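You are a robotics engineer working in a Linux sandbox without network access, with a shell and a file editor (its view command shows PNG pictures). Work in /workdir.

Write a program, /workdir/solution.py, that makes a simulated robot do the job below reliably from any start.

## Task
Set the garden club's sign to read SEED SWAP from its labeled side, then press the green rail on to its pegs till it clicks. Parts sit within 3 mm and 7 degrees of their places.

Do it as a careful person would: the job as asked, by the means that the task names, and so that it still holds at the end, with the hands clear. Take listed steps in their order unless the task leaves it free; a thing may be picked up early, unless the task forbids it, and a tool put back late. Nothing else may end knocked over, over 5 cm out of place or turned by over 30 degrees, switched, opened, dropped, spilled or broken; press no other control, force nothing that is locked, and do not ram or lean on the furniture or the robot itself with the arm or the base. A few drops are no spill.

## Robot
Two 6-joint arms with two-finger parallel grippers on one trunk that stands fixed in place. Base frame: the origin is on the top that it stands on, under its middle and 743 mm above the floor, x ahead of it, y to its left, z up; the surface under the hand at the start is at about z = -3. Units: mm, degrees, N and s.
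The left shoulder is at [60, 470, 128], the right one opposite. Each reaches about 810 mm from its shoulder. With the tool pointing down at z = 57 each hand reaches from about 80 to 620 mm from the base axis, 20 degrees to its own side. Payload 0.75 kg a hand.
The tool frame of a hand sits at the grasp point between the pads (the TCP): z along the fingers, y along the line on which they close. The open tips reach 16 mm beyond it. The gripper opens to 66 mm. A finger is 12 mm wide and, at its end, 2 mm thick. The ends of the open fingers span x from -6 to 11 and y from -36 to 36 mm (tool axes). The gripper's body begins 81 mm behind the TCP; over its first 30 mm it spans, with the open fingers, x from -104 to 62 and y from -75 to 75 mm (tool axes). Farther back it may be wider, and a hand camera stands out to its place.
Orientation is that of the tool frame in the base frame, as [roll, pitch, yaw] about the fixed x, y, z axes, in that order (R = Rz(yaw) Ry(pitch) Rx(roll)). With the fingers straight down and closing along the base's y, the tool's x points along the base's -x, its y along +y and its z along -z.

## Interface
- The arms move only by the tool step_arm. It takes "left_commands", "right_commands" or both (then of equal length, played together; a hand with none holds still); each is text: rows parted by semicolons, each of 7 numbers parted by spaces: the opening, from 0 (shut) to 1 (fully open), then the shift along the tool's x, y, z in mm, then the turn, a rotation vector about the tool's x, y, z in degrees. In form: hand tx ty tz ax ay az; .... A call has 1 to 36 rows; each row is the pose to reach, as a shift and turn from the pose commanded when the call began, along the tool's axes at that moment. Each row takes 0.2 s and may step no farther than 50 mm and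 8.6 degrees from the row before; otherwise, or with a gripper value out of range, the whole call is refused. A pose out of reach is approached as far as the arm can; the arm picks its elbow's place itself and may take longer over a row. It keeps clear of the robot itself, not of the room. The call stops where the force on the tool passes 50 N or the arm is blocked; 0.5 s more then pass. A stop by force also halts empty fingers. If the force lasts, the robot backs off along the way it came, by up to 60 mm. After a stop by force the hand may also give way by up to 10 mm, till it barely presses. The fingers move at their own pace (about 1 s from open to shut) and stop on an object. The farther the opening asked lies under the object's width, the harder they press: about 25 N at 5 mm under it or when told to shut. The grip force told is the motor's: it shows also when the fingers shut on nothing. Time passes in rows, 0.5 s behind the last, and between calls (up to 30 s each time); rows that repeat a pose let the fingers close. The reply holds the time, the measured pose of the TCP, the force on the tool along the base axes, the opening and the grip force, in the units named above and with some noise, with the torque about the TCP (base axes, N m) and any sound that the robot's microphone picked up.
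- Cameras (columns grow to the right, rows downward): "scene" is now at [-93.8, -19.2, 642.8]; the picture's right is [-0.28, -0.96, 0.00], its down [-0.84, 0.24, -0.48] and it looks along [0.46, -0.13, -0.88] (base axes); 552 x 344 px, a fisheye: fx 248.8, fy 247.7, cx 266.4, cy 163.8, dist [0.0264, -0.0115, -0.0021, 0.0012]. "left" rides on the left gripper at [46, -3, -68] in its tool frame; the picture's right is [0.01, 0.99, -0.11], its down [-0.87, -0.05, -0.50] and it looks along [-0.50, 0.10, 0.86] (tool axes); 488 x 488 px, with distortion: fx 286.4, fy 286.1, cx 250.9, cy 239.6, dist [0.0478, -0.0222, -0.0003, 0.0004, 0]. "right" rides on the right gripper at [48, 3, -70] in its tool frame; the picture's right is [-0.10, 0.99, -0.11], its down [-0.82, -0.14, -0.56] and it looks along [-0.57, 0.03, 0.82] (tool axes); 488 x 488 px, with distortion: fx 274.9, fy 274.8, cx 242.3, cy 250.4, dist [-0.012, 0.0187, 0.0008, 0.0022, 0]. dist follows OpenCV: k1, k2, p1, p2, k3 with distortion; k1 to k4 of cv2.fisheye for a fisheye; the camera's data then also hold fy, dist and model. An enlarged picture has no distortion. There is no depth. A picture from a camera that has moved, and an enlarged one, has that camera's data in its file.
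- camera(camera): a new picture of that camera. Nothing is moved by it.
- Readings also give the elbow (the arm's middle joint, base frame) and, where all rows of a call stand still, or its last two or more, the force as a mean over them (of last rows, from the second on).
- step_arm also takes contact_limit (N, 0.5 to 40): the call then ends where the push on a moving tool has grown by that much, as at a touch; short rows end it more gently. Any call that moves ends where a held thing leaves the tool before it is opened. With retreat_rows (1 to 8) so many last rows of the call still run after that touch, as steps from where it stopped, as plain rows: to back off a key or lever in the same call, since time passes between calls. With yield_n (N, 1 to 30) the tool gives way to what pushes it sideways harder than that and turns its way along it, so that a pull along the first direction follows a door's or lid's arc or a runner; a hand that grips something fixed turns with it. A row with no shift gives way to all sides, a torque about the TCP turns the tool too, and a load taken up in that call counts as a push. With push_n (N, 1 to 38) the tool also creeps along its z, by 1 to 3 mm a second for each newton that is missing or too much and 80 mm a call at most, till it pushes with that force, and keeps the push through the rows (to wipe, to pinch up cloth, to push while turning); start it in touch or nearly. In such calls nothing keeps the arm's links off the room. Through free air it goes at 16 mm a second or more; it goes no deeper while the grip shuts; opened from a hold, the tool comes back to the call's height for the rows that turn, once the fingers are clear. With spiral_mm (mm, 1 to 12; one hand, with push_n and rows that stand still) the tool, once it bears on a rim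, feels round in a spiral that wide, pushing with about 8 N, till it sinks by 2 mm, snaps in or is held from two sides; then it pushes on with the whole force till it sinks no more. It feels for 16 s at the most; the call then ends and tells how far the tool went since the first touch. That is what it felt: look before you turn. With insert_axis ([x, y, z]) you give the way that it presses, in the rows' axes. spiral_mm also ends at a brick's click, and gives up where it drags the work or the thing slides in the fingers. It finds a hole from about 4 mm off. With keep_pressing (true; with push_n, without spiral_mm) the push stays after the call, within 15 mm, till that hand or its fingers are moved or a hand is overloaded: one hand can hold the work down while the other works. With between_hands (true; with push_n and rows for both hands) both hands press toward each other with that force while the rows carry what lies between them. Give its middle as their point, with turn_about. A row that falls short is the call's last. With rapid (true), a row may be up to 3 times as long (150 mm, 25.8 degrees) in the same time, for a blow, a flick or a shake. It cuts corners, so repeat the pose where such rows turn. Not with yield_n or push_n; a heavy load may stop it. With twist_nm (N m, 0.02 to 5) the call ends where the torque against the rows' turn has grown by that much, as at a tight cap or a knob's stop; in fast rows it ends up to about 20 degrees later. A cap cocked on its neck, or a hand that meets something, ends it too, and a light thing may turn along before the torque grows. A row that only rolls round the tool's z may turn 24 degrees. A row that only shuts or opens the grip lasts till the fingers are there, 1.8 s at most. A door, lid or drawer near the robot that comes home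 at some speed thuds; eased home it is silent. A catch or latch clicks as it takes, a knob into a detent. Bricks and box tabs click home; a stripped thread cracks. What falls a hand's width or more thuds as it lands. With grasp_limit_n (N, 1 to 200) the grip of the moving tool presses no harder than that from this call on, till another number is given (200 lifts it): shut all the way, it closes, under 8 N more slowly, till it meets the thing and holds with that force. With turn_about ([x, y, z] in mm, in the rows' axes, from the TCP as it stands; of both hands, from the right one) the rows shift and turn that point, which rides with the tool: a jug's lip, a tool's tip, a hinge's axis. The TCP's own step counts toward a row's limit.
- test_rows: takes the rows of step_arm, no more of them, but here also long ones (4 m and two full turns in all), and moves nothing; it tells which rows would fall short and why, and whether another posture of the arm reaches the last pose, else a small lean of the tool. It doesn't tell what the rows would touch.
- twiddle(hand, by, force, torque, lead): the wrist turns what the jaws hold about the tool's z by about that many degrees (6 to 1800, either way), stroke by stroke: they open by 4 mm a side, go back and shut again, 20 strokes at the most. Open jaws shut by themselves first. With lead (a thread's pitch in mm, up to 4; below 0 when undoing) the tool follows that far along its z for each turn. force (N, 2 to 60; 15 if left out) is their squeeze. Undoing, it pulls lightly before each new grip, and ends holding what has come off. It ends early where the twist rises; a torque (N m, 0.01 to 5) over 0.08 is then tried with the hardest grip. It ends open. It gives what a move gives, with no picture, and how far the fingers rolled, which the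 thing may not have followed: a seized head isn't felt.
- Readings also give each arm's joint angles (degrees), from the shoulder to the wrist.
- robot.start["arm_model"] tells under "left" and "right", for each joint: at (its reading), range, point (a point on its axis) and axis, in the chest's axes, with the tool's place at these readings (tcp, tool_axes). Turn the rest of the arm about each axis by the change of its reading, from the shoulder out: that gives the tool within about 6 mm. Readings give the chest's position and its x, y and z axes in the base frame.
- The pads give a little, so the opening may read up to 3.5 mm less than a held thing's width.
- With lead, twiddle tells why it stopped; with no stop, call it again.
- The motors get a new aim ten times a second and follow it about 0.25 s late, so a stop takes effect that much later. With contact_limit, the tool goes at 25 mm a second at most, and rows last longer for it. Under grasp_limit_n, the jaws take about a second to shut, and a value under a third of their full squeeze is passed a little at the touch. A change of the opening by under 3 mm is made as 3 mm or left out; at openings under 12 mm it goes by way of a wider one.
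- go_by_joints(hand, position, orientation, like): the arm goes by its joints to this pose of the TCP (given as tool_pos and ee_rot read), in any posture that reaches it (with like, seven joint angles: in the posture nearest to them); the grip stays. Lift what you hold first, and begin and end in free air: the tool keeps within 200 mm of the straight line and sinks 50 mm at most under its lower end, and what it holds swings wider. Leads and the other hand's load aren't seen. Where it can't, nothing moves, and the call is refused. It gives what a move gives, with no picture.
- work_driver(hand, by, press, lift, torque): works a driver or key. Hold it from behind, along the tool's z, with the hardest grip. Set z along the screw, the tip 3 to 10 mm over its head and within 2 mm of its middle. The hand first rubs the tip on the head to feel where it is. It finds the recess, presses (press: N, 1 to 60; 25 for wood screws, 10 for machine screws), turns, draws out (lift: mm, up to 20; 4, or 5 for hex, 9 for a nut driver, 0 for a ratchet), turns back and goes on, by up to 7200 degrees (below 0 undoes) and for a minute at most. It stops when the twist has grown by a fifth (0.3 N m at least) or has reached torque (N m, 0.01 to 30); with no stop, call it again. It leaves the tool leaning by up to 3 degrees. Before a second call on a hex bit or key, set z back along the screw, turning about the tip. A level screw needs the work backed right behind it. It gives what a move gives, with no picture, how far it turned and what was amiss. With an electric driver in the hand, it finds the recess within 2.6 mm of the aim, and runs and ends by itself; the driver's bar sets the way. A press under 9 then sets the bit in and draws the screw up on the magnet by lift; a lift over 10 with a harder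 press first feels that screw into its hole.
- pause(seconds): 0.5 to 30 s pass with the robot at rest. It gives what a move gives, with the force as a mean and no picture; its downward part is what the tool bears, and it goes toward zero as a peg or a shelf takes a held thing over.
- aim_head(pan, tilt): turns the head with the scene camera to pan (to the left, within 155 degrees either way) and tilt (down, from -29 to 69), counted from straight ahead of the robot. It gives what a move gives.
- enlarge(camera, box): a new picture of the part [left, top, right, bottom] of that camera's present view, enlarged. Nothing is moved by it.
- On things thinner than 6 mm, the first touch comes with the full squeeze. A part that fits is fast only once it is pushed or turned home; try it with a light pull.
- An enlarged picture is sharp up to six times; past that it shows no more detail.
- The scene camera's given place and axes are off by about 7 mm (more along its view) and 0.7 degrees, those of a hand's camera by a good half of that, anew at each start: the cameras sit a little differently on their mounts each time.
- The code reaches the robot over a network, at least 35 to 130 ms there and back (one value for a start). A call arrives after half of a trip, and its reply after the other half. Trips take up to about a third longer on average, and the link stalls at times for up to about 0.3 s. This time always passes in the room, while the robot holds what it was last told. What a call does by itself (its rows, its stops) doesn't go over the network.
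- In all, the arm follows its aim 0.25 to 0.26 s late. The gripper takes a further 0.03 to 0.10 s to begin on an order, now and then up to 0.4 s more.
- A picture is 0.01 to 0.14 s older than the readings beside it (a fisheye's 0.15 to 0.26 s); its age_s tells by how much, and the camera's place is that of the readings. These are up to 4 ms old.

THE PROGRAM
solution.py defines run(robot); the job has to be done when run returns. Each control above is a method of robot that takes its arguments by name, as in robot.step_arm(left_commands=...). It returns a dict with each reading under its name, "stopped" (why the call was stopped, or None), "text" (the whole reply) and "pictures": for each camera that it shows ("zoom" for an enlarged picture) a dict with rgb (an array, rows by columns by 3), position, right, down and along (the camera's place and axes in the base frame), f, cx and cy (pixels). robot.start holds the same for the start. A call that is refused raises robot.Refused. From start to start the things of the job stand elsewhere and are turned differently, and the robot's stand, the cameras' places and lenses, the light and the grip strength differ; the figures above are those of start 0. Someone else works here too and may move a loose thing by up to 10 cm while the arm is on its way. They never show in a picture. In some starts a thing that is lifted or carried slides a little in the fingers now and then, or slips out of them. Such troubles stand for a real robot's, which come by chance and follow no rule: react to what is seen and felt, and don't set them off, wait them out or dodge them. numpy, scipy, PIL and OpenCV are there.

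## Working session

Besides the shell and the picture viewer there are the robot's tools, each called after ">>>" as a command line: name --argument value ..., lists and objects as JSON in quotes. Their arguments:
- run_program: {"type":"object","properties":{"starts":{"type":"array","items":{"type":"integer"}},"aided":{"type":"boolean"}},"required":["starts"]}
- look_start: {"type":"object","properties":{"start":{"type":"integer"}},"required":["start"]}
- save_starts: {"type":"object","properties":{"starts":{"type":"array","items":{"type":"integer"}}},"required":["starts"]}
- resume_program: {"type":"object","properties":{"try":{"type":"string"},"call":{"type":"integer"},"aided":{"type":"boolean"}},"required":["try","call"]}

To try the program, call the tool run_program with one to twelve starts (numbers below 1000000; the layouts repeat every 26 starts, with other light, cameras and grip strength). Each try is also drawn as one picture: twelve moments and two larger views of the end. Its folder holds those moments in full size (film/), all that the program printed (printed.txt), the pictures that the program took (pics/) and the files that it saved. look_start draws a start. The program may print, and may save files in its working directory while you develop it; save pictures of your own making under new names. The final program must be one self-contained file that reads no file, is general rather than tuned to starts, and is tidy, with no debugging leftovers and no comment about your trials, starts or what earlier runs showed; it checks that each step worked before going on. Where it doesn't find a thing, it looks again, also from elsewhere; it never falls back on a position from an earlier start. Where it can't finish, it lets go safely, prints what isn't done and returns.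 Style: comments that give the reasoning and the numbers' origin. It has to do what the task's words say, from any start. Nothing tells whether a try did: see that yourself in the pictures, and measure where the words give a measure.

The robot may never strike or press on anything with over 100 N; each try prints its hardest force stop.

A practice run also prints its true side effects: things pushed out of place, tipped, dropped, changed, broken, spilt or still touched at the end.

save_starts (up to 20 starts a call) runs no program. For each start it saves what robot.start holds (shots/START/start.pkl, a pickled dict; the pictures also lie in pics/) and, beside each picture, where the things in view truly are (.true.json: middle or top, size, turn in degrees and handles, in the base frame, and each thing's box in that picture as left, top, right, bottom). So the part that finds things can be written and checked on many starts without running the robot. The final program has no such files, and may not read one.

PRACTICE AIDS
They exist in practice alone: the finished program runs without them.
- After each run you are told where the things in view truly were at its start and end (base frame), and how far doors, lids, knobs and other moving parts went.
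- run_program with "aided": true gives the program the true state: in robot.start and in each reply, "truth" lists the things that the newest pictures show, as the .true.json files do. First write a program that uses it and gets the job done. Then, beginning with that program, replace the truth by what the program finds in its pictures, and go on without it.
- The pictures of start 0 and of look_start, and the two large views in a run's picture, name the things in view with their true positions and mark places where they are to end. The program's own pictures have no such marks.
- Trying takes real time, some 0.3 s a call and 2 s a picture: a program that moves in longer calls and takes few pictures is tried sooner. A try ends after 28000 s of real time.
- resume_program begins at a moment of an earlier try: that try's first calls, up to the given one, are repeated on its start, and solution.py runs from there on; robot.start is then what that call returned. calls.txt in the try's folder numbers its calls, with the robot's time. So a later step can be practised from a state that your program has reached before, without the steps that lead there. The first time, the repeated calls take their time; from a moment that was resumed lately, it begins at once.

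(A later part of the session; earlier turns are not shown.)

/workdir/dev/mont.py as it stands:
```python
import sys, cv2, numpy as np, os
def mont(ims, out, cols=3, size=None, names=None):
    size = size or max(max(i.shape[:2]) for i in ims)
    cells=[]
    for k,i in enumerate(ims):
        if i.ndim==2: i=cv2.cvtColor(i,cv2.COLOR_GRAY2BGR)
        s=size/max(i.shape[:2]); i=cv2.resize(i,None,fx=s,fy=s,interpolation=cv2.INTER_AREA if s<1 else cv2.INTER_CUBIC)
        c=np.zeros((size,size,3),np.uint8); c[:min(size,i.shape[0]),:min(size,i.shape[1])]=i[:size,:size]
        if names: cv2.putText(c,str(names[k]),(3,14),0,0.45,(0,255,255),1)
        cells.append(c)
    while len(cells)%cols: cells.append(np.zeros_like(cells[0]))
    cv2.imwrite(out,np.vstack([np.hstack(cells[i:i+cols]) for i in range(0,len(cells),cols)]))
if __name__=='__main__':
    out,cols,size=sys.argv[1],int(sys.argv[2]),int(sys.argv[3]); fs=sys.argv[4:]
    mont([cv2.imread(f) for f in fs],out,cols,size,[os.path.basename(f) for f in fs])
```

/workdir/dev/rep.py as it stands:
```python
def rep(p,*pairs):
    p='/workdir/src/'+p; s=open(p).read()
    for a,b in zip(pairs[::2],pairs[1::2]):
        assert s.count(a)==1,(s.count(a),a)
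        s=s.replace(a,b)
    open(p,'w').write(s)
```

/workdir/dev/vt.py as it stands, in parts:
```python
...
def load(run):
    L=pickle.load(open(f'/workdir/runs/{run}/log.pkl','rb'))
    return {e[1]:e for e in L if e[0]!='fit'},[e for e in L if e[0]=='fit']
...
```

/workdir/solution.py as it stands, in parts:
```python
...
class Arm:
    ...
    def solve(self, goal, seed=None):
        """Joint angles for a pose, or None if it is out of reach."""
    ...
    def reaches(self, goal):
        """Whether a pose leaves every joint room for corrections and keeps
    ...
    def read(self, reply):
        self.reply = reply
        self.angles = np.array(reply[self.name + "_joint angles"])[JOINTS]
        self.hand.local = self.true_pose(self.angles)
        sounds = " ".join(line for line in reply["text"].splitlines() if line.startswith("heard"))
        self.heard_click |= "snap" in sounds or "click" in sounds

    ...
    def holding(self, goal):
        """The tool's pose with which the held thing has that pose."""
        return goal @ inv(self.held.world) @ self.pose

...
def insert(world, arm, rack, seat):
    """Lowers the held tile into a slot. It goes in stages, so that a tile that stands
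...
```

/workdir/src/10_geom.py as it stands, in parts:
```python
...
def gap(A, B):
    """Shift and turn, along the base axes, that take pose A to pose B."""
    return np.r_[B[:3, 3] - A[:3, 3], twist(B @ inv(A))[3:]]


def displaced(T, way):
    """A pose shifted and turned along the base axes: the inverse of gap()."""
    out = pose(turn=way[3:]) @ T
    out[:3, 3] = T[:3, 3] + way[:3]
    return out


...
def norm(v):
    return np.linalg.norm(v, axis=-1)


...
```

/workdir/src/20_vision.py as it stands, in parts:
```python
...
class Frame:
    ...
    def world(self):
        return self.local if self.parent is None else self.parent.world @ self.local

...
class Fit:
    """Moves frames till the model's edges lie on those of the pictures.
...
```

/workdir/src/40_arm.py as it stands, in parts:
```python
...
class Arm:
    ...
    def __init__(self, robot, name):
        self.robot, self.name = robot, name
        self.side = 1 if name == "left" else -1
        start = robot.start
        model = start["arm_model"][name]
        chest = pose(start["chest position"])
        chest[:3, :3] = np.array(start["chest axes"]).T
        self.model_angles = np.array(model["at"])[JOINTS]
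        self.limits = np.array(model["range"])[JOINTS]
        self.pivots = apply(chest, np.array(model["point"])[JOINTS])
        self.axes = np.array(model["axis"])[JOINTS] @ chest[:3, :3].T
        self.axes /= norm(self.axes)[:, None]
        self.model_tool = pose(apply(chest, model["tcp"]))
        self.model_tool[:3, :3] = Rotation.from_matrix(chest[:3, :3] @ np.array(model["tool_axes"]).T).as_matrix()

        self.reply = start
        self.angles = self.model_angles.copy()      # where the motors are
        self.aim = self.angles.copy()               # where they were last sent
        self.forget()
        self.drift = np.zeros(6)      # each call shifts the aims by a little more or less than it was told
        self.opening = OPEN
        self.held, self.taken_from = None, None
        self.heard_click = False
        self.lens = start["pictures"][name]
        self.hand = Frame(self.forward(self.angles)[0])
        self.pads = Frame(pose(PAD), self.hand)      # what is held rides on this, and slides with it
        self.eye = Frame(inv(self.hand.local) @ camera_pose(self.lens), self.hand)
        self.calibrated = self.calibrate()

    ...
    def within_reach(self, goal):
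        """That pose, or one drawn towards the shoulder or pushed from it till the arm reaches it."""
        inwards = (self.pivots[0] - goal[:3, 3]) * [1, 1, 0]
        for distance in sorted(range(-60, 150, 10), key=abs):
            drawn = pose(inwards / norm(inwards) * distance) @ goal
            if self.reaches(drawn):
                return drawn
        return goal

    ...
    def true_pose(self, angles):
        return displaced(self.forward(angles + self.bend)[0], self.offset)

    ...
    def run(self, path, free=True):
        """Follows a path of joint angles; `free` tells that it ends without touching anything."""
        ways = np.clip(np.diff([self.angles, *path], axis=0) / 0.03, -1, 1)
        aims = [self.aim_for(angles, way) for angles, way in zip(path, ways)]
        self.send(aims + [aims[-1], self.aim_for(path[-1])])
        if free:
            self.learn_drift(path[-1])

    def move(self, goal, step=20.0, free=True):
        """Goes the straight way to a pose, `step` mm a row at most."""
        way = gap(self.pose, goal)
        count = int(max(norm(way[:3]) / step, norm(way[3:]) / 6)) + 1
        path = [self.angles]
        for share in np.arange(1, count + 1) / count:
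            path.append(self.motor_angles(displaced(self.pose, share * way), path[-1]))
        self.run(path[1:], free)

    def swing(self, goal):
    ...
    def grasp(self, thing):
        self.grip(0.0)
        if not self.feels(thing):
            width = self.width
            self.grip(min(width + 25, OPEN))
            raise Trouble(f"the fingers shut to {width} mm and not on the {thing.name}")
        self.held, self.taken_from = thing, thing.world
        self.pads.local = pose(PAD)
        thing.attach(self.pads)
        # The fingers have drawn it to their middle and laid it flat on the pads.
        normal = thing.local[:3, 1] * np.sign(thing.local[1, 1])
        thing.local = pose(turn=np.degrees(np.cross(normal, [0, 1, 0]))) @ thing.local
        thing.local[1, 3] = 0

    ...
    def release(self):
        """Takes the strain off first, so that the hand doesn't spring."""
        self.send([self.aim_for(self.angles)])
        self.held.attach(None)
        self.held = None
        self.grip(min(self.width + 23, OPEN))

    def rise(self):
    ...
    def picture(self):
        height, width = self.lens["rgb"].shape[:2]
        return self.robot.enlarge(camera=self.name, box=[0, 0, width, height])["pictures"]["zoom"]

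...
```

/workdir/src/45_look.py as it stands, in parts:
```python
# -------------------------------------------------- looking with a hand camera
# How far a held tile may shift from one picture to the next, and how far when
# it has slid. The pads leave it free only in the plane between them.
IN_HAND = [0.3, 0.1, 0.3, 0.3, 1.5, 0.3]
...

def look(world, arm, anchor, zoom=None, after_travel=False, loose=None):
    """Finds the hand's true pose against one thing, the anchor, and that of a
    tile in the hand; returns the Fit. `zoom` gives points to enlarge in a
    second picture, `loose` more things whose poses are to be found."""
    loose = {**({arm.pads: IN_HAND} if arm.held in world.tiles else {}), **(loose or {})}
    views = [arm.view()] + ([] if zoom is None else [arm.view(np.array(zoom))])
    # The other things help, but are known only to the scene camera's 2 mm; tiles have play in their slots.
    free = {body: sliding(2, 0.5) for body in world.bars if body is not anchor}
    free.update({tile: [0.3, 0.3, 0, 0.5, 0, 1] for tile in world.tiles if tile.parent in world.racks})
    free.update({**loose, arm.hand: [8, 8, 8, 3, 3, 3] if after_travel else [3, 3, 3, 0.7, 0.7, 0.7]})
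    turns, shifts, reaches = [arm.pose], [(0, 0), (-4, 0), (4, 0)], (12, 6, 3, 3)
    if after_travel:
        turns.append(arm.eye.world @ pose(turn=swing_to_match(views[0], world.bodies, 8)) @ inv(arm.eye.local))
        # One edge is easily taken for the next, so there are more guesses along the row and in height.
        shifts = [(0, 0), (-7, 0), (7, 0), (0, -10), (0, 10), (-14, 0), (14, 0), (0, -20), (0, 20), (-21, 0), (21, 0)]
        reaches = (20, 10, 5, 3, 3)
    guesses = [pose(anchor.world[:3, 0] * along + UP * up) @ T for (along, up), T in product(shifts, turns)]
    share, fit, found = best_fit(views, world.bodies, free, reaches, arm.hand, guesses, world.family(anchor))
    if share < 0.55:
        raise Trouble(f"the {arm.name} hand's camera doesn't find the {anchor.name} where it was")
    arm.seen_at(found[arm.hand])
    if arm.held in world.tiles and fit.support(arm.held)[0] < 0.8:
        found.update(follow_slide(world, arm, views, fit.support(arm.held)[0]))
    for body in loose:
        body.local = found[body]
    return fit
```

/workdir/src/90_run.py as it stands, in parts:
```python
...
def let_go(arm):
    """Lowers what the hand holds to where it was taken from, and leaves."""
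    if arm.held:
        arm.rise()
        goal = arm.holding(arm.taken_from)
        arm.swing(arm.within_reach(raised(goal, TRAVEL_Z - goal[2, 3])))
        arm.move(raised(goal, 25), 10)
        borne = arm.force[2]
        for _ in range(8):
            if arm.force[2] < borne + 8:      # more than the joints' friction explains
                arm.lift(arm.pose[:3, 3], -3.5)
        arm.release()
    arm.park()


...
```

```bash
cd /workdir && cat src/30_world.py src/55_stock.py; cat dev/mk.sh dev/mkx.sh dev/x5.py; ls dev
```

```text
# ------------------------------------------- the table, by the scene camera
class Trouble(Exception):
    """A step did not work; the message says which."""


TOP_Z = -3.0     # the model's table top. Hands find their true height over it in their own pictures.
AREA = ((40, 640), (-580, 580))     # the top in front of the robot, in x and y


def enlarged(robot, name, lens, points, margin):
    """An undistorted picture round points given in the camera's frame."""
    radius = norm(points[:, :2]) + 1e-9
    angle = np.minimum(np.arctan2(radius, points[:, 2]), 1.4)
    reach = angle if lens.get("model") == "fisheye" else np.tan(angle)
    uv = points[:, :2] * (reach / radius)[:, None] * lens["f"] + [lens["cx"], lens["cy"]]
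    size = np.array(lens["rgb"].shape[1::-1])
    low = np.clip(uv.min(0) - margin, 0, size - 60)
    high = np.clip(uv.max(0) + margin, low + 60, size)
    return robot.enlarge(camera=name, box=[int(v) for v in (*low, *high)])["pictures"]["zoom"]


def corners(*bodies):
    return np.array([body.point(*np.where(corner, high, low))
                     for body in bodies for low, high, _ in body.boxes for corner in np.ndindex(2, 2, 2)])


def sliding(mm, degrees):
    """The freedom of a thing that stays flat on what it stands on."""
    return [mm, mm, 0, 0, 0, degrees]


class World:
    """Where the stand, the holders, the tiles and the rail are."""

    def __init__(self, robot):
        self.robot = robot
        self.lens = robot.start["pictures"]["scene"]
        self.eye = Frame()
        self.stand, self.holders, self.rail = Rack(True), [Rack(False), Rack(False)], Rail()
        self.racks = [self.stand] + self.holders
        self.tiles = []
        for holder in self.holders:
            for slot in range(len(holder.slots)):
                self.tiles.append(Tile(1.0))
                holder.take(self.tiles[-1], slot, False)
        self.head, self.surveyed = None, False

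    @property
    def bodies(self):
        """All parts but the tiles that are neither in a slot nor in a hand."""
        return self.racks + [self.rail] + [tile for tile in self.tiles if tile.parent is not None]

    @property
    def bars(self):
        """The long parts that lie on the top."""
        return [body for body in [self.rail] + self.racks if body.parent is None]

    @property
    def scale(self):
        return self.stand.size

    def family(self, body):
        return [b for b in self.bodies if b.rides_on(body)]

    def picture(self, points, margin=8):
        return enlarged(self.robot, "scene", self.lens, apply(inv(self.eye.world), points), margin)

    def overview(self):
        (near, far), (right, left) = AREA
        middle = (near + far) / 2
        return View(self.picture(np.array([[near, 0, 0], [far, 0, 0], [middle, right, 0], [middle, left, 0]]), 0), self.eye)

    def close_view(self, body):
        return View(self.picture(corners(*self.family(body))), self.eye)

    def find_bar(self, view, body, known):
        """Puts a body where a bar of its colour and size shows best, apart from
        the known bodies. Returns the length that it has there."""
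        cell = 4.0
        xs, ys = (np.arange(low, high, cell) for low, high in AREA)
        grid = np.stack(np.meshgrid(xs, ys, [TOP_Z + body.dims[2] / 2], indexing="ij"), -1)[:, :, 0]
        uv = view.project(grid)[0]
        taken = cast(known, view.eye, view.rays(uv.reshape(-1, 2)))[1].reshape(grid.shape[:2]) != TABLE
        plan = (lookup(view.maps()[body is self.rail], uv) * view.shows(uv) * ~taken).astype(np.float32)
        length, width = body.dims[0] * body.size, body.dims[1] * body.size + 8     # a side face shows too
        span = np.arange(-62, 63) * cell
        best = (-np.inf,)
        for yaw in np.radians(np.arange(-180, 0, 2)):
            along = np.abs(span[:, None] * np.cos(yaw) + span * np.sin(yaw)) - length / 2
            across = np.abs(span * np.cos(yaw) - span[:, None] * np.sin(yaw)) - width / 2
            outside = np.maximum(along, across)
            kernel = ((outside <= 0) - 0.5 * ((outside > 0) & (outside < 12))) / np.sum(outside <= 0)
            score = cv2.filter2D(plan, -1, kernel.astype(np.float32), borderType=cv2.BORDER_CONSTANT)
            best = max(best, (score.max(), yaw, score.argmax()))
        found = pose([*grid.reshape(-1, 3)[best[2], :2], TOP_Z], (0, 0, np.degrees(best[1])))
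        # Both ends look alike: keep the way round that is nearer the last known one.
        if found[:3, 0] @ body.world[:3, 0] < 0:
            found = found @ pose(turn=(0, 0, 180))
        body.parent, body.local = None, found
        spots = apply(inv(found), grid[plan > 0.5])
        spots = spots[(np.abs(spots[:, 1]) < width / 2) & (np.abs(spots[:, 0]) < 0.6 * length), 0]
        if len(spots) < 20:
            return length
        ends = np.percentile(spots, [2, 98])
        if body is self.rail and np.ptp(ends) > 0.8 * length:
            body.local = found @ pose([ends.mean(), 0, 0])
        return np.ptp(ends) / 0.96

    def rescale(self, factor):
        """Enlarges all parts alike, each about its own place."""
        for body in self.bodies:
            body.size *= factor
            if body.parent is not None:
                body.local[:3, 3] *= factor

    def fit_with_camera(self, views, spread, reaches):
        """Fits all parts together with the camera's tilt and distance. A picture
        can't tell a nearer camera from larger parts, so the camera's given
        place is kept and the difference goes into the parts' scale."""
        place = self.eye.world[:3, 3]
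        rig = Frame(pose([250, 0, TOP_Z]))
        self.eye.attach(rig)
        free = {rig: [0, 0, 20, 0.5, 0.5, 0]}
        free.update({body: sliding(spread, spread / 3) for body in self.bars})
        fit = Fit(views, self.bodies, free, reaches)
        self.eye.attach(None)
        seen_from = self.eye.local[:3, 3].copy()
        factor = (place[2] - TOP_Z) / (seen_from[2] - TOP_Z)
        self.rescale(factor)
        for frame in self.bars + [self.eye]:
            frame.local[:3, 3] = place + (frame.local[:3, 3] - seen_from) * factor
        return fit

    def find_all(self, view):
        """The rail comes first, as its length gives the size of the rest."""
        known = []
        for body in self.bars:
            body.local = pose(turn=(0, 0, -90))      # its -y side towards the robot
            length = self.find_bar(view, body, known)
            if body is self.rail:
                self.rescale(np.clip(length / RAIL[0], 0.9, 1.1) / self.scale)
            known += self.family(body)

    def find_moved(self, view):
        """A part keeps its last place unless it shows better where its colour is."""
        for body in self.bars:
            last = pose([*body.local[:2, 3], TOP_Z], (0, 0, yaw_of(body.local)))
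            self.find_bar(view, body, [other for other in self.bodies if not other.rides_on(body)])
            guesses = [last] + [body.local @ pose([0, y, 0]) for y in (0, -12, 12)]     # tiles hide its far half
            body.local = best_fit([view], self.bodies, {body: sliding(10, 3)}, (10, 6, 4, 3),
                                  body, guesses, self.family(body))[2][body]

    def survey(self):
        """Finds the parts that lie on the top, if need be with the head turned
        otherwise, and returns a close view of each. The hands have to be away."""
        for head in ((0, 60), (10, 54), (-10, 66)):
            if head != self.head:
                self.robot.aim_head(pan=head[0], tilt=head[1])
                self.head, self.eye.local = head, camera_pose(self.robot.camera(camera="scene")["pictures"]["scene"])
            view = self.overview()
            (self.find_moved if self.surveyed else self.find_all)(view)
            self.fit_with_camera([view], 10, (10, 6, 4, 3))
            views = {body: self.close_view(body) for body in self.bars}
            fit = self.fit_with_camera(list(views.values()), 4, (10, 6, 3, 3))
            missing = [body.name for body in self.bars if fit.support(body)[0] < 0.6]
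            if not missing:
                self.surveyed = True
                return views
        raise Trouble("the scene camera doesn't find the " + " and the ".join(missing))


# ------------------------------------------------------- which tile is where
def make_room(arms, arm=None):
    """Parks all arms but this one."""
    for other in arms:
        if other is not arm:
            other.park()


def slot_is_filled(view, rack, slot):
    """A tile hides the wood behind its slot; wood is warmer than ivory by 0.4 or more."""
    def warmth(y, z):
        points = [rack.point(rack.slots[slot] + x, y, rack.dims[2] + z) for x in range(-12, 13, 2)]
        return np.median(tints(view.colours(np.array(points)))[1])

    front = np.sign(apply(inv(rack.world), view.eye)[1])
    dbg('warmth', rack.name, slot, round(float(warmth(16 * front, 0) - warmth(0, 20)), 2), rack.tiles[slot] is not None)
    return warmth(16 * front, 0) - warmth(0, 20) > 0.18


def note_letters(world, views):
    """Names the tiles whose letters show, and turns their frames to match."""
    for tile in world.tiles:
        if views and tile.parent in world.racks:
            match, letter, back = max(((*read_face(view, world.bodies, tile, back), back)
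                                       for view in views for back in (False, True)), key=lambda reading: reading[0])
            if match > 0.7:      # letters match by over 0.9, blank faces by under 0.2
                tile.letter, tile.read = letter, True
                tile.parent.take(tile, tile.slot, tile.turned != back)


def take_stock(world, arms):
    """Checks the model against the scene camera's pictures, and returns these."""
    make_room(arms)
    views = world.survey()
    filled = {(rack, slot): slot_is_filled(views[rack], rack, slot)
              for rack in world.racks for slot in range(len(rack.slots))}
    for rack, slot in filled:
        tile = rack.tiles[slot]
        if tile and not filled[rack, slot]:
            rack.tiles[slot], tile.parent, tile.read = None, None, False
    strays = [tile for tile in world.tiles if tile.parent is None]
    for rack, slot in filled:
        if filled[rack, slot] and not rack.tiles[slot] and strays:
            rack.take(strays.pop(), slot, False)
    note_letters(world, views.values())
    return views


def look_from_behind(world, arms, rack, x):
    """Pictures of the side of a rack that is turned away from the scene camera."""
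    away = np.sign(rack.world[0, 1])
    nearest = sorted(arms, key=lambda arm: -arm.side * rack.point(x, 0, 0)[1])
    for (distance, lean), arm in product(((86, 25), (60, 20), (30, 15), (0, 10)), nearest):
        goal = pose(rack.point(x, away * distance, 195)) @ pointing_down(yaw_of(rack.world) + 90 * away, lean)
        if arm.reaches(goal):
            make_room(arms, arm)
            arm.opening = OPEN
            arm.swing(goal)
            row = [rack.point(x + dx, 0, z) for dx in (-135, 135) for z in (20, 80)]
            return look(world, arm, rack, row, after_travel=True).views
    return []


def read_letters(world, arms):
    """Reads the tiles that face away, if need be from more than one place."""
    for rack, shift in product(world.racks, (0, 30, -30, 60)):
        unread = [rack.slots[tile.slot] for tile in rack.tiles if tile and not tile.read]
        if unread:
            middle = np.sign(unread[0]) * 96 * rack.is_stand      # of a word, or of the holder
            note_letters(world, look_from_behind(world, arms, rack, middle + shift))
    letters = [tile.letter for tile in world.tiles if tile.parent is not None]
    missing = sorted({letter for letter in TEXT if letters.count(letter) < TEXT.count(letter)})
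    if missing:
        raise Trouble("no tile was found for " + ", ".join(missing))


def find_label(world, arms, view):
    """Turns the stand's frame so that its -y side is the labeled one."""
    stand = world.stand
    for x in (None, -50, 50):
        views = [view] if x is None else look_from_behind(world, arms, stand, x)
        for seen, back in product(views, (False, True)):
            if (label_greenness(seen, world.bodies, stand, back) or 0) > 0.12:     # half of a label's
                stand.local = stand.local @ pose(turn=(0, 0, 180 * back))
                return
    raise Trouble("the stand's label wasn't found")


#!/bin/bash
# mk.sh [experiment.py] : practice build with logging hooks
cd /workdir; cat src/[0-8]*.py ${1:-src/90_run.py} dev/hooks.py > solution.py; [ -f dev/hooks2.py ] && cat dev/hooks2.py >> solution.py; python3 -c "import ast;ast.parse(open('solution.py').read())"
#!/bin/bash
# mkx.sh extra.py : dev build with an experiment appended after the job
cd /workdir; cat src/90_run.py $1 > /tmp/x_run.py; dev/mk.sh /tmp/x_run.py
def find_parts(world, arms):
    for arm in arms:
        arm.go_to_rest()
        arm.calibrated = arm.calibrated or arm.calibrate()
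    take_stock(world, arms)
STEPS = (("find the parts", find_parts),) + STEPS[2:]
an1.py
an2.py
an3.py
ba.py
bench.py
explore_lib.py
hooks.py
hooks2.py
jr.py
mk.sh
mkx.sh
mont.py
plot.py
rep.py
show.py
sum.sh
t1.py
t10.py
t11.py
t12.py
t13.py
t14.py
t15.py
t16.py
t17.py
t18.py
t19.py
t2.py
t20.py
t21.py
t22.py
t23.py
t24.py
t3.py
t4.py
t5.py
t6.py
t7.py
t8.py
t9.py
verdict.py
vt.py
x1.py
x2.py
x3.py
x4.py
x5.py
```

```bash
cd /workdir && python3 dev/mont.py /tmp/m.png 3 520 runs/018_start37/fit_{339,374,376,377,378}.jpg && cat dev/hooks.py dev/hooks2.py dev/sum.sh
```

```text
# ---- development hooks (not part of the final program)
import pickle as _pk, copy as _cp, time as _tm, traceback as _tb
np.set_printoptions(precision=2, suppress=True, linewidth=200)
_LOG = []; _N = [0, 0]; _TR = {}
def _draw(m, z=1.5):
    im=cv2.resize(m.view.rgb[...,::-1].clip(0,255).astype(np.uint8),None,fx=z,fy=z,interpolation=cv2.INTER_CUBIC)
    cs,_=cv2.findContours((cv2.resize(m.view.clear,None,fx=z,fy=z)>0.5).astype(np.uint8),cv2.RETR_LIST,cv2.CHAIN_APPROX_SIMPLE); cv2.drawContours(im,cs,-1,(255,128,0),1)
    uv=m.view.project(m.points())[0]; e=m.misses()
    for p,f,o,x in zip(uv,m.found,m.outline,e):
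        if not (o or f): continue
        c=((0,255,0) if abs(x)<0.6 else (0,255,255) if abs(x)<1.5 else (255,0,255)) if f else (0,0,255)
        cv2.circle(im,tuple(int(round(k)) for k in np.clip(((p+.5)*z-.5)*16,-1e6,1e6)),14,c,-1,cv2.LINE_AA,4)
    return im
_view_init = View.__init__
def _vi(self, picture, frame):
    _view_init(self, picture, frame); self.picture = picture; self.call = _N[0]
View.__init__ = _vi
def _state(f, frames):
    return dict(cls=type(f).__name__, local=f.local.copy(), size=f.size, parent=None if f.parent is None else frames.index(f.parent), stand=getattr(f,'is_stand',None))
_fit_init = Fit.__init__
def _fi(self, views, bodies, free, *a, **k):
    _fit_init(self, views, bodies, free, *a, **k)
    frames = list(bodies)
    for f in list(bodies) + [v.frame for v in views] + list(free):
        while f is not None:
            if f not in frames: frames.append(f)
            f = f.parent
    _LOG.append(('fit', _N[0], dict(frames=[_state(f, frames) for f in frames], n=len(bodies), free={frames.index(f): v for f, v in free.items()},
        views=[(v.call, frames.index(v.frame), np.packbits(v.clear > 0)) for v in views], support=self.support())))
    self._ims = [(m.view.call, _draw(m)) for m in self.matches]
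    for c, im in self._ims: cv2.imwrite(f'fit_{c:03d}.jpg', im, [1, 85])
Fit.__init__ = _fi
class _Robot:
    def __init__(s, r): s._r = r; s.start = r.start; s.Refused = r.Refused
    def __getattr__(s, n):
        def call(**k):
            r = getattr(s._r, n)(**k); _N[0] += 1
            keep = dict(r); keep['pictures'] = {c: dict(p, rgb=cv2.imencode('.png', p['rgb'])[1]) for c, p in r.get('pictures', {}).items()}
            _LOG.append((n, _N[0], k, keep))
            for t in r.get('truth', []): _TR[t['name']] = t
            if r.get('stopped'): print('  [%d] STOPPED' % _N[0], r['stopped'])
            for l in r['text'].split('\n'):
                if n in ('step_arm', 'pause', 'go_by_joints') and not l.startswith(('time', 'left_', 'right_', 'chest', 'head', 'left joints', 'right joints')): print('  [%d] >>' % _N[0], l)
            return r
        return call
def dbg(*a): print('[%d]' % _N[0], *[' '.join(str(x).split()).replace('[ ','[').replace('. ',' ').replace(' ]',']') for x in a])
_run = run
def run(robot):
    _LOG.append(('start', 0, {}, robot.start)); t0 = _tm.process_time()
    try: _run(_Robot(robot))
    except Exception as e: print('CRASH', repr(e), [(f.name, f.lineno) for f in _tb.extract_tb(e.__traceback__)])
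    finally:
        _pk.dump(_LOG, open('log.pkl', 'wb')); print('cpu %.0f s' % (_tm.process_time() - t0) + ' ' * 2500 + '.')
_look = look
def look(world, arm, anchor, *a, **k):
    T0 = arm.pose; L = {b: inv(arm.pose) @ b.world for b in ([arm.held] if arm.held else [])}; n = len(_LOG)
    try: fit = _look(world, arm, anchor, *a, **k)
    except Trouble as e:
        dbg('LOOK FAILED', e, [round(float(e[2]['support'][0]), 2) for e in _LOG[n:] if e[0] == 'fit']); raise
    _LOG.append(('look', -_N[0], dict(arm=arm.name, angles=arm.angles.copy(), before=T0, after=arm.pose, anchor=world.bodies.index(anchor))))
    for c, im in fit._ims: cv2.imwrite(f'fit_{c:03d}.jpg', im, [1, 85])
    dbg('    look', arm.name[0], gap(T0, arm.pose).round(1), '%.2f %d' % fit.support(*world.family(anchor)), 'x%d' % sum(e[0] == 'fit' for e in _LOG[n:]),
        *['%s %.2f %d' % (twist(inv(L[b]) @ inv(arm.pose) @ b.world).round(1), *fit.support(b)) for b in L])
    return fit
# truth watch: report things that move on their own
_LAST = {}
_getattr = _Robot.__getattr__
def _ga(s, n):
    f = _getattr(s, n)
    def call(**k):
        r = f(**k)
        for t in r.get('truth', []):
            if 'tile' in t['name'] and t['tilt'] > 8 and _N[0] > _LAST.get('tilt', 0) + 30: _LAST['tilt'] = _N[0]; dbg('TRUTH TILTED', t['name'], t['centre'], t['tilt'])
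            if 'tile' in t['name'] or (t['name'] == 'top rail' and t['centre'][2] > 14): continue
            key = t['name'] + (str(t['centre'][1] > 0) if 'holder' in t['name'] else '')
            v = np.array([*t['centre'], t['yaw']])
            if key in _LAST and np.abs(v - _LAST[key]).max() > 4: dbg('TRUTH MOVED', key, _LAST[key], v); _LAST[key] = v
            _LAST.setdefault(key, v)
        return r
    return call
_Robot.__getattr__ = _ga
def _true_rail():
    if 'top rail' not in _TR or 'sign stand' not in _TR: return ''
    r, st = _TR['top rail'], _TR['sign stand']; s = st['size'][0] / 420
    a = np.radians(st['yaw']); d = np.array(r['centre']) - st['centre']; x, y = d[0] * np.cos(a) + d[1] * np.sin(a), d[1] * np.cos(a) - d[0] * np.sin(a)
    dy = np.radians((r['yaw'] - st['yaw'] + 90) % 180 - 90) * 197
    return 'true x %.1f y %.1f %.1f z %.1f slope %.1f stand %s' % (x, y - dy, y + dy, r['centre'][2] - 9 * s - (st['centre'][2] - st['size'][2] / 2) - 82.2 * s, (np.diff(r['foot_top_z'])[0] - 18 * s) / 2, st['centre'][:2] + [st['yaw']])
_lar = look_at_rail
def look_at_rail(world, arm):
    _lar(world, arm); dbg('     ', _true_rail())
#!/bin/bash
cd /workdir/runs
for r in $1_start*; do f=$r/printed.txt; echo "== $r moves $(grep -c '] MOVE' $f) low $(grep -c '] low' $f) missed $(grep -c MISSED $f) rubs $(grep -c RUB $f) press $(grep -c '] press' $f)"; grep -E "CRASH|FAIL|STOP|>>|Trying|Not done|TRUTH|The sign|not seen|SLID" $f | cut -c1-${2:-170} | head -${3:-10}; done
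```

View /tmp/m.png

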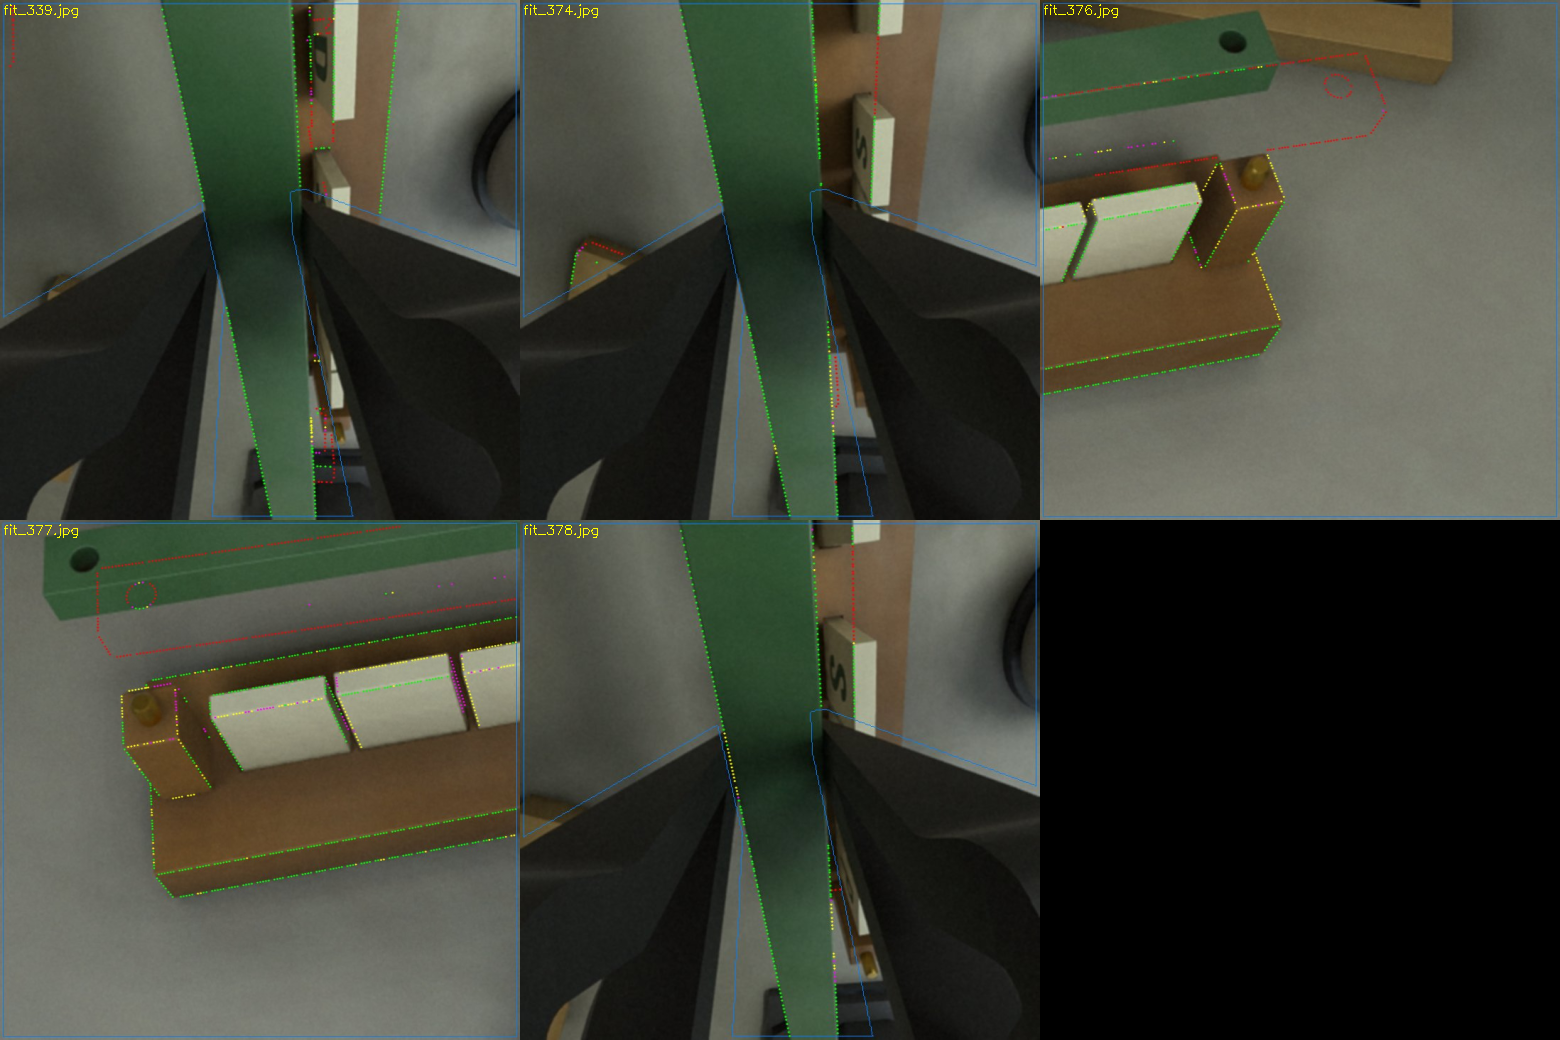

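```bash
cd /workdir && tail -5 runs/018_start37/calls.txt | cut -c1-200; cat > dev/replay.py <<'EOF'
"""replay.py run : replays a log against that run's own solution.py; gives world, arms via hooks"""
import sys, pickle, cv2, numpy as np, os
class Done(BaseException): pass
class Fake:
    class Refused(Exception): pass
    def __init__(s, run, stop=None):
        log = pickle.load(open(f'/workdir/runs/{run}/log.pkl','rb'))
        s.start = log[0][3]; s.calls = [e for e in log[1:] if e[0] not in ('fit','look')]; s.n = 0; s.stop = stop
    def reply(s, k):
        r = dict(s.calls[k][3]); r['pictures'] = {c: dict(p, rgb=cv2.imdecode(p['rgb'], 1)) for c, p in r['pictures'].items()}
        return r
    def __getattr__(s, name):
        if name.startswith('__'): raise AttributeError(name)
        def call(**k):
            if s.n >= len(s.calls) or s.n == s.stop: raise Done()
            assert s.calls[s.n][0] == name, (s.n, name, s.calls[s.n][0])
            s.n += 1
            return s.reply(s.n - 1)
        return call
def load(run):
    src = open(f'/workdir/runs/{run}/solution.py').read().split('# ---- development hooks')[0]
    g = {'__name__': 'sol', 'dbg': lambda *a: None}; exec(compile(src, 'sol', 'exec'), g); return g
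EOF
cat > dev/t25.py <<'EOF'
import sys; sys.path.insert(0,'dev')
from replay import *
import traceback
np.set_printoptions(precision=2, suppress=True, linewidth=200)
g = load('018_start37'); rb = Fake('018_start37')
lg = g['let_go']
def let_go(arm):
    try: lg(arm)
    except g['Trouble'] as e:
        print(rb.n, [(f.name, f.lineno) for f in traceback.extract_tb(e.__traceback__)])
        print('angles', arm.angles, 'bend', arm.bend, 'offset', arm.offset, 'limits', arm.limits.T, sep='\n')
        print('pose', g['twist'](arm.pose), 'goal', g['twist'](arm.holding(arm.taken_from)), arm.reaches(arm.pose), arm.reaches(arm.holding(arm.taken_from)))
        print(arm.solve(arm.holding(arm.taken_from)), arm.solve(arm.pose))
        raise Done()
g['let_go'] = let_go
try: g['run'](rb)
except Done: pass
EOF
python3 dev/t25.py
```

```text
375 536.2 s step_arm
376 536.3 s enlarge
377 536.4 s enlarge
378 536.5 s enlarge
379 541.2 s step_arm
Trying to put the rail on: the right hand's camera doesn't find the stand where it was
Trying to put the rail on: the rail isn't seen over the stand
379 [('let_go', 8), ('let_go', 1639), ('swing', 892), ('motor_angles', 821)]
angles
[ 72.9  37.5  46.8   5.2 100.2 -32.3]
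bend
[ 5.49 -0.35 -5.61 -5.16  5.72  8.68]
offset
[  3.03 -23.44 -16.15   3.33  -1.43  -1.23]
limits
[[-175. -104.    2. -175. -105. -175.]
 [ 175.   70.  178.  175.  126.  175.]]
pose [ 164.99    3.92  176.34  138.39 -114.62    1.37] goal [ 453.85  -79.07   14.9   120.85 -132.44    1.29] True True
[ 45.07  48.79  53.95  -0.84  78.04 -39.54] [ 77.76  26.67  62.04  -0.65  92.   -23.02]
```

```bash
cd /workdir && tail -42 runs/018_start40/printed.txt | cut -c1-200; for r in 30 33 36 41; do grep -E "\] rail \[" runs/018_start$r/printed.txt | head -1; done
```

```text
[334] warmth stand 3 0.39 True
[334] warmth stand 4 0.33 True
[334] warmth stand 5 0.39 True
[334] warmth stand 6 0.32 True
[334] warmth stand 7 0.33 True
[334] warmth holder 0 -0.05 False
[334] warmth holder 1 0.41 True
[334] warmth holder 2 -0.02 False
[334] warmth holder 3 -0.01 False
[334] warmth holder 4 0.01 False
[334] warmth holder 0 0.03 False
[334] warmth holder 1 0.04 False
[334] warmth holder 2 0.42 True
[334] warmth holder 3 0.01 False
[334] warmth holder 4 0.01 False
[334] rail grip right 0 1 0
[336] look r [2.9 5.9 4 -0.1 0 -0.2] 0.84 17 x8
[338] look r [0.8 -2.2 0.2 -0.3 -0.4 -0.1] 1.00 20 x1
[338] pick off [0 -0.86 -35.14] [-0.24 0.4 0.16]
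[340] look r [0.4 0.4 -1.8 0.2 0 0.1] 0.95 19 x1
[340] pick off [0 -1.34 0.36] [-0.07 -0.3 -0.06]
[345] look r [-4.6 0.2 -0.6 -0.1 0.2 0] 0.98 44 x1 [1.8 0 0.6 -0.2 -0.1 -0.1] 1.00 21
[349] rail [[-0.1, -0.1, 33.5], [-0.1, -1.4, 33.9]] z 33.7 0.97 98 1.00 65 [-0.1 5 -2.5]
[349]  true x -0.0 y -1.0 -1.0 z 34.2 slope 1.1 stand [117.0, 37.0, -90.0]
[353] rail [[1.7, 0.1, 21.2], [1.7, 1.5, 21.6]] z 21.4 0.97 97 1.00 65 [-0.3 -1.9 -1.8]
[353]  true x 1.0 y 1.0 1.0 z 22.2 slope 1.1 stand [117.0, 37.0, -90.0]
[357] rail [[-0.4, 1.0, 23.1], [-0.5, 0.4, 20.8]] z 21.9 0.97 97 1.00 65 [-1.4 -7.6 -5.2]
[357]  true x 0.0 y 0.0 0.0 z 22.2 slope 0.6 stand [117.0, 37.0, -90.0]
[361] rail [[-0.8, 1.1, 9.4], [-0.8, 0.5, 8.8]] z 9.1 0.98 92 0.98 58 [-0.5 -1.4 -0.8]
[361]  true x -1.0 y 0.0 0.0 z 9.2 slope 0.1 stand [117.0, 37.0, -90.0]
[361] RUB
[365] rail [[-0.6, 0.4, 7.6], [-0.6, 0.6, 3.1]] z 5.4 0.95 88 1.00 57 [2 12.2 0.9]
[365]  true x 0.0 y 0.0 0.0 z 6.2 slope 2.1 stand [117.0, 37.0, -90.0]
[369] rail [[-0.5, 0.4, 4.8], [-0.6, 0.7, 1.6]] z 3.2 0.93 86 0.98 55 [-0.5 0.9 -0.1]
[369]  true x 0.0 y 0.0 0.0 z 4.2 slope 1.1 stand [117.0, 37.0, -90.0]
[369] RUB
  [370] >> heard: snap
[373] rail [[0.2, -0.0, -0.6], [0.2, 0.7, -2.0]] z -1.3 0.97 91 1.00 55 [1.2 14.9 4.8]
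[373]  true x 0.0 y 0.0 0.0 z -0.8 slope 0.1 stand [117.0, 37.0, -90.0]
[381] final rail [[0.03 -0.11 -0.47] [0.03 0.09 -0.47]] (np.float64(0.9731218148939663), np.float64(76.87662337662364)) (np.float64(1.0), np.float64(39.99999999999995))
The sign reads SEED SWAP and the rail has clicked home.
cpu 45 s                                                                                                                                                                                                
[416] rail [[-2.4, 0.5, 36.3], [-2.4, 1.5, 34.2]] z 35.3 1.00 91 1.00 63 [1.2 -4.2 -1.2]
[407] rail [[-0.0, 0.6, 35.7], [-0.0, 0.1, 35.0]] z 35.3 0.98 97 0.92 60 [1.1 7.4 -0.5]
[359] rail [[1.8, -0.9, 36.5], [1.8, 0.0, 37.2]] z 36.9 0.97 93 0.92 51 [0.5 -2.2 -1.5]
[331] rail [[1.5, 2.1, 34.7], [1.5, 1.0, 36.6]] z 35.6 0.95 85 0.92 59 [0.7 -1.1 -5.3]
```

```bash
cd /workdir && cat dev/rep.py && python3 - <<'EOF'
import sys; sys.path.insert(0,'dev')
from rep import rep
rep('40_arm.py',
'''            if self.reaches(drawn):
                return drawn''','''            if self.reaches(displaced(drawn, -self.offset)):
                return drawn''',
'''        self.held, self.taken_from = None, None
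''','''        self.held = None
        self.at_grasp = None      # pose, bend and offset
''',
'''        self.held, self.taken_from = thing, thing.world
''','''        self.held, self.at_grasp = thing, (self.pose, self.bend, self.offset)
''',
'''        way = gap(self.pose, goal)
        count = int(max(norm(way[:3]) / step, norm(way[3:]) / 6)) + 1
''','''        start = self.true_pose(self.angles)
        way = gap(start, goal)
        count = int(max(norm(way[:3]) / step, norm(way[3:]) / 6)) + 1
''',
'''displaced(self.pose, share * way), path[-1]))
        self.run(path[1:], free)
''','''displaced(start, share * way), path[-1]))
        self.run(path[1:], free)
''')
rep('90_run.py',
'''        goal = arm.holding(arm.taken_from)
''','''        goal, arm.bend, arm.offset = arm.at_grasp
''')
rep('45_look.py',
'''# How far a held tile may shift''','''# How far a hand may be from where it is thought to be, after a short and after a long way.
HAND_OFF = {False: [3, 3, 3, 0.7, 0.7, 0.7], True: [8, 8, 8, 3, 3, 3]}
# How far a held tile may shift''',
'''def look(world, arm, anchor, zoom=None, after_travel=False, loose=None):''','''def look(world, arm, anchor, zoom=None, after_travel=False):''',
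'''    tile in the hand; returns the Fit. `zoom` gives points to enlarge in a
    second picture, `loose` more things whose poses are to be found."""
    loose = {**({arm.pads: IN_HAND} if arm.held in world.tiles else {}), **(loose or {})}
''','''    tile in the hand; returns the Fit. `zoom` gives points to enlarge in a
    second picture."""
''')
EOF
grep -n "loose" src/*.py
```

```text
def rep(p,*pairs):
    p='/workdir/src/'+p; s=open(p).read()
    for a,b in zip(pairs[::2],pairs[1::2]):
        assert s.count(a)==1,(s.count(a),a)
        s=s.replace(a,b)
    open(p,'w').write(s)
src/40_arm.py:12:STICTION = np.array([0.2, 0.7, 0.45, 0.42, 0.45, 0.3])     # a joint breaks loose once its aim is this far off
src/40_arm.py:227:        the other joints loose and lands them within about 0.1 degree."""
src/45_look.py:34:    free.update({**loose, arm.hand: [8, 8, 8, 3, 3, 3] if after_travel else [3, 3, 3, 0.7, 0.7, 0.7]})
src/45_look.py:48:    for body in loose:
src/70_rail.py:99:    look(world, arm, world.stand, after_travel=True, loose={rail: RAIL_IN_HAND})
```

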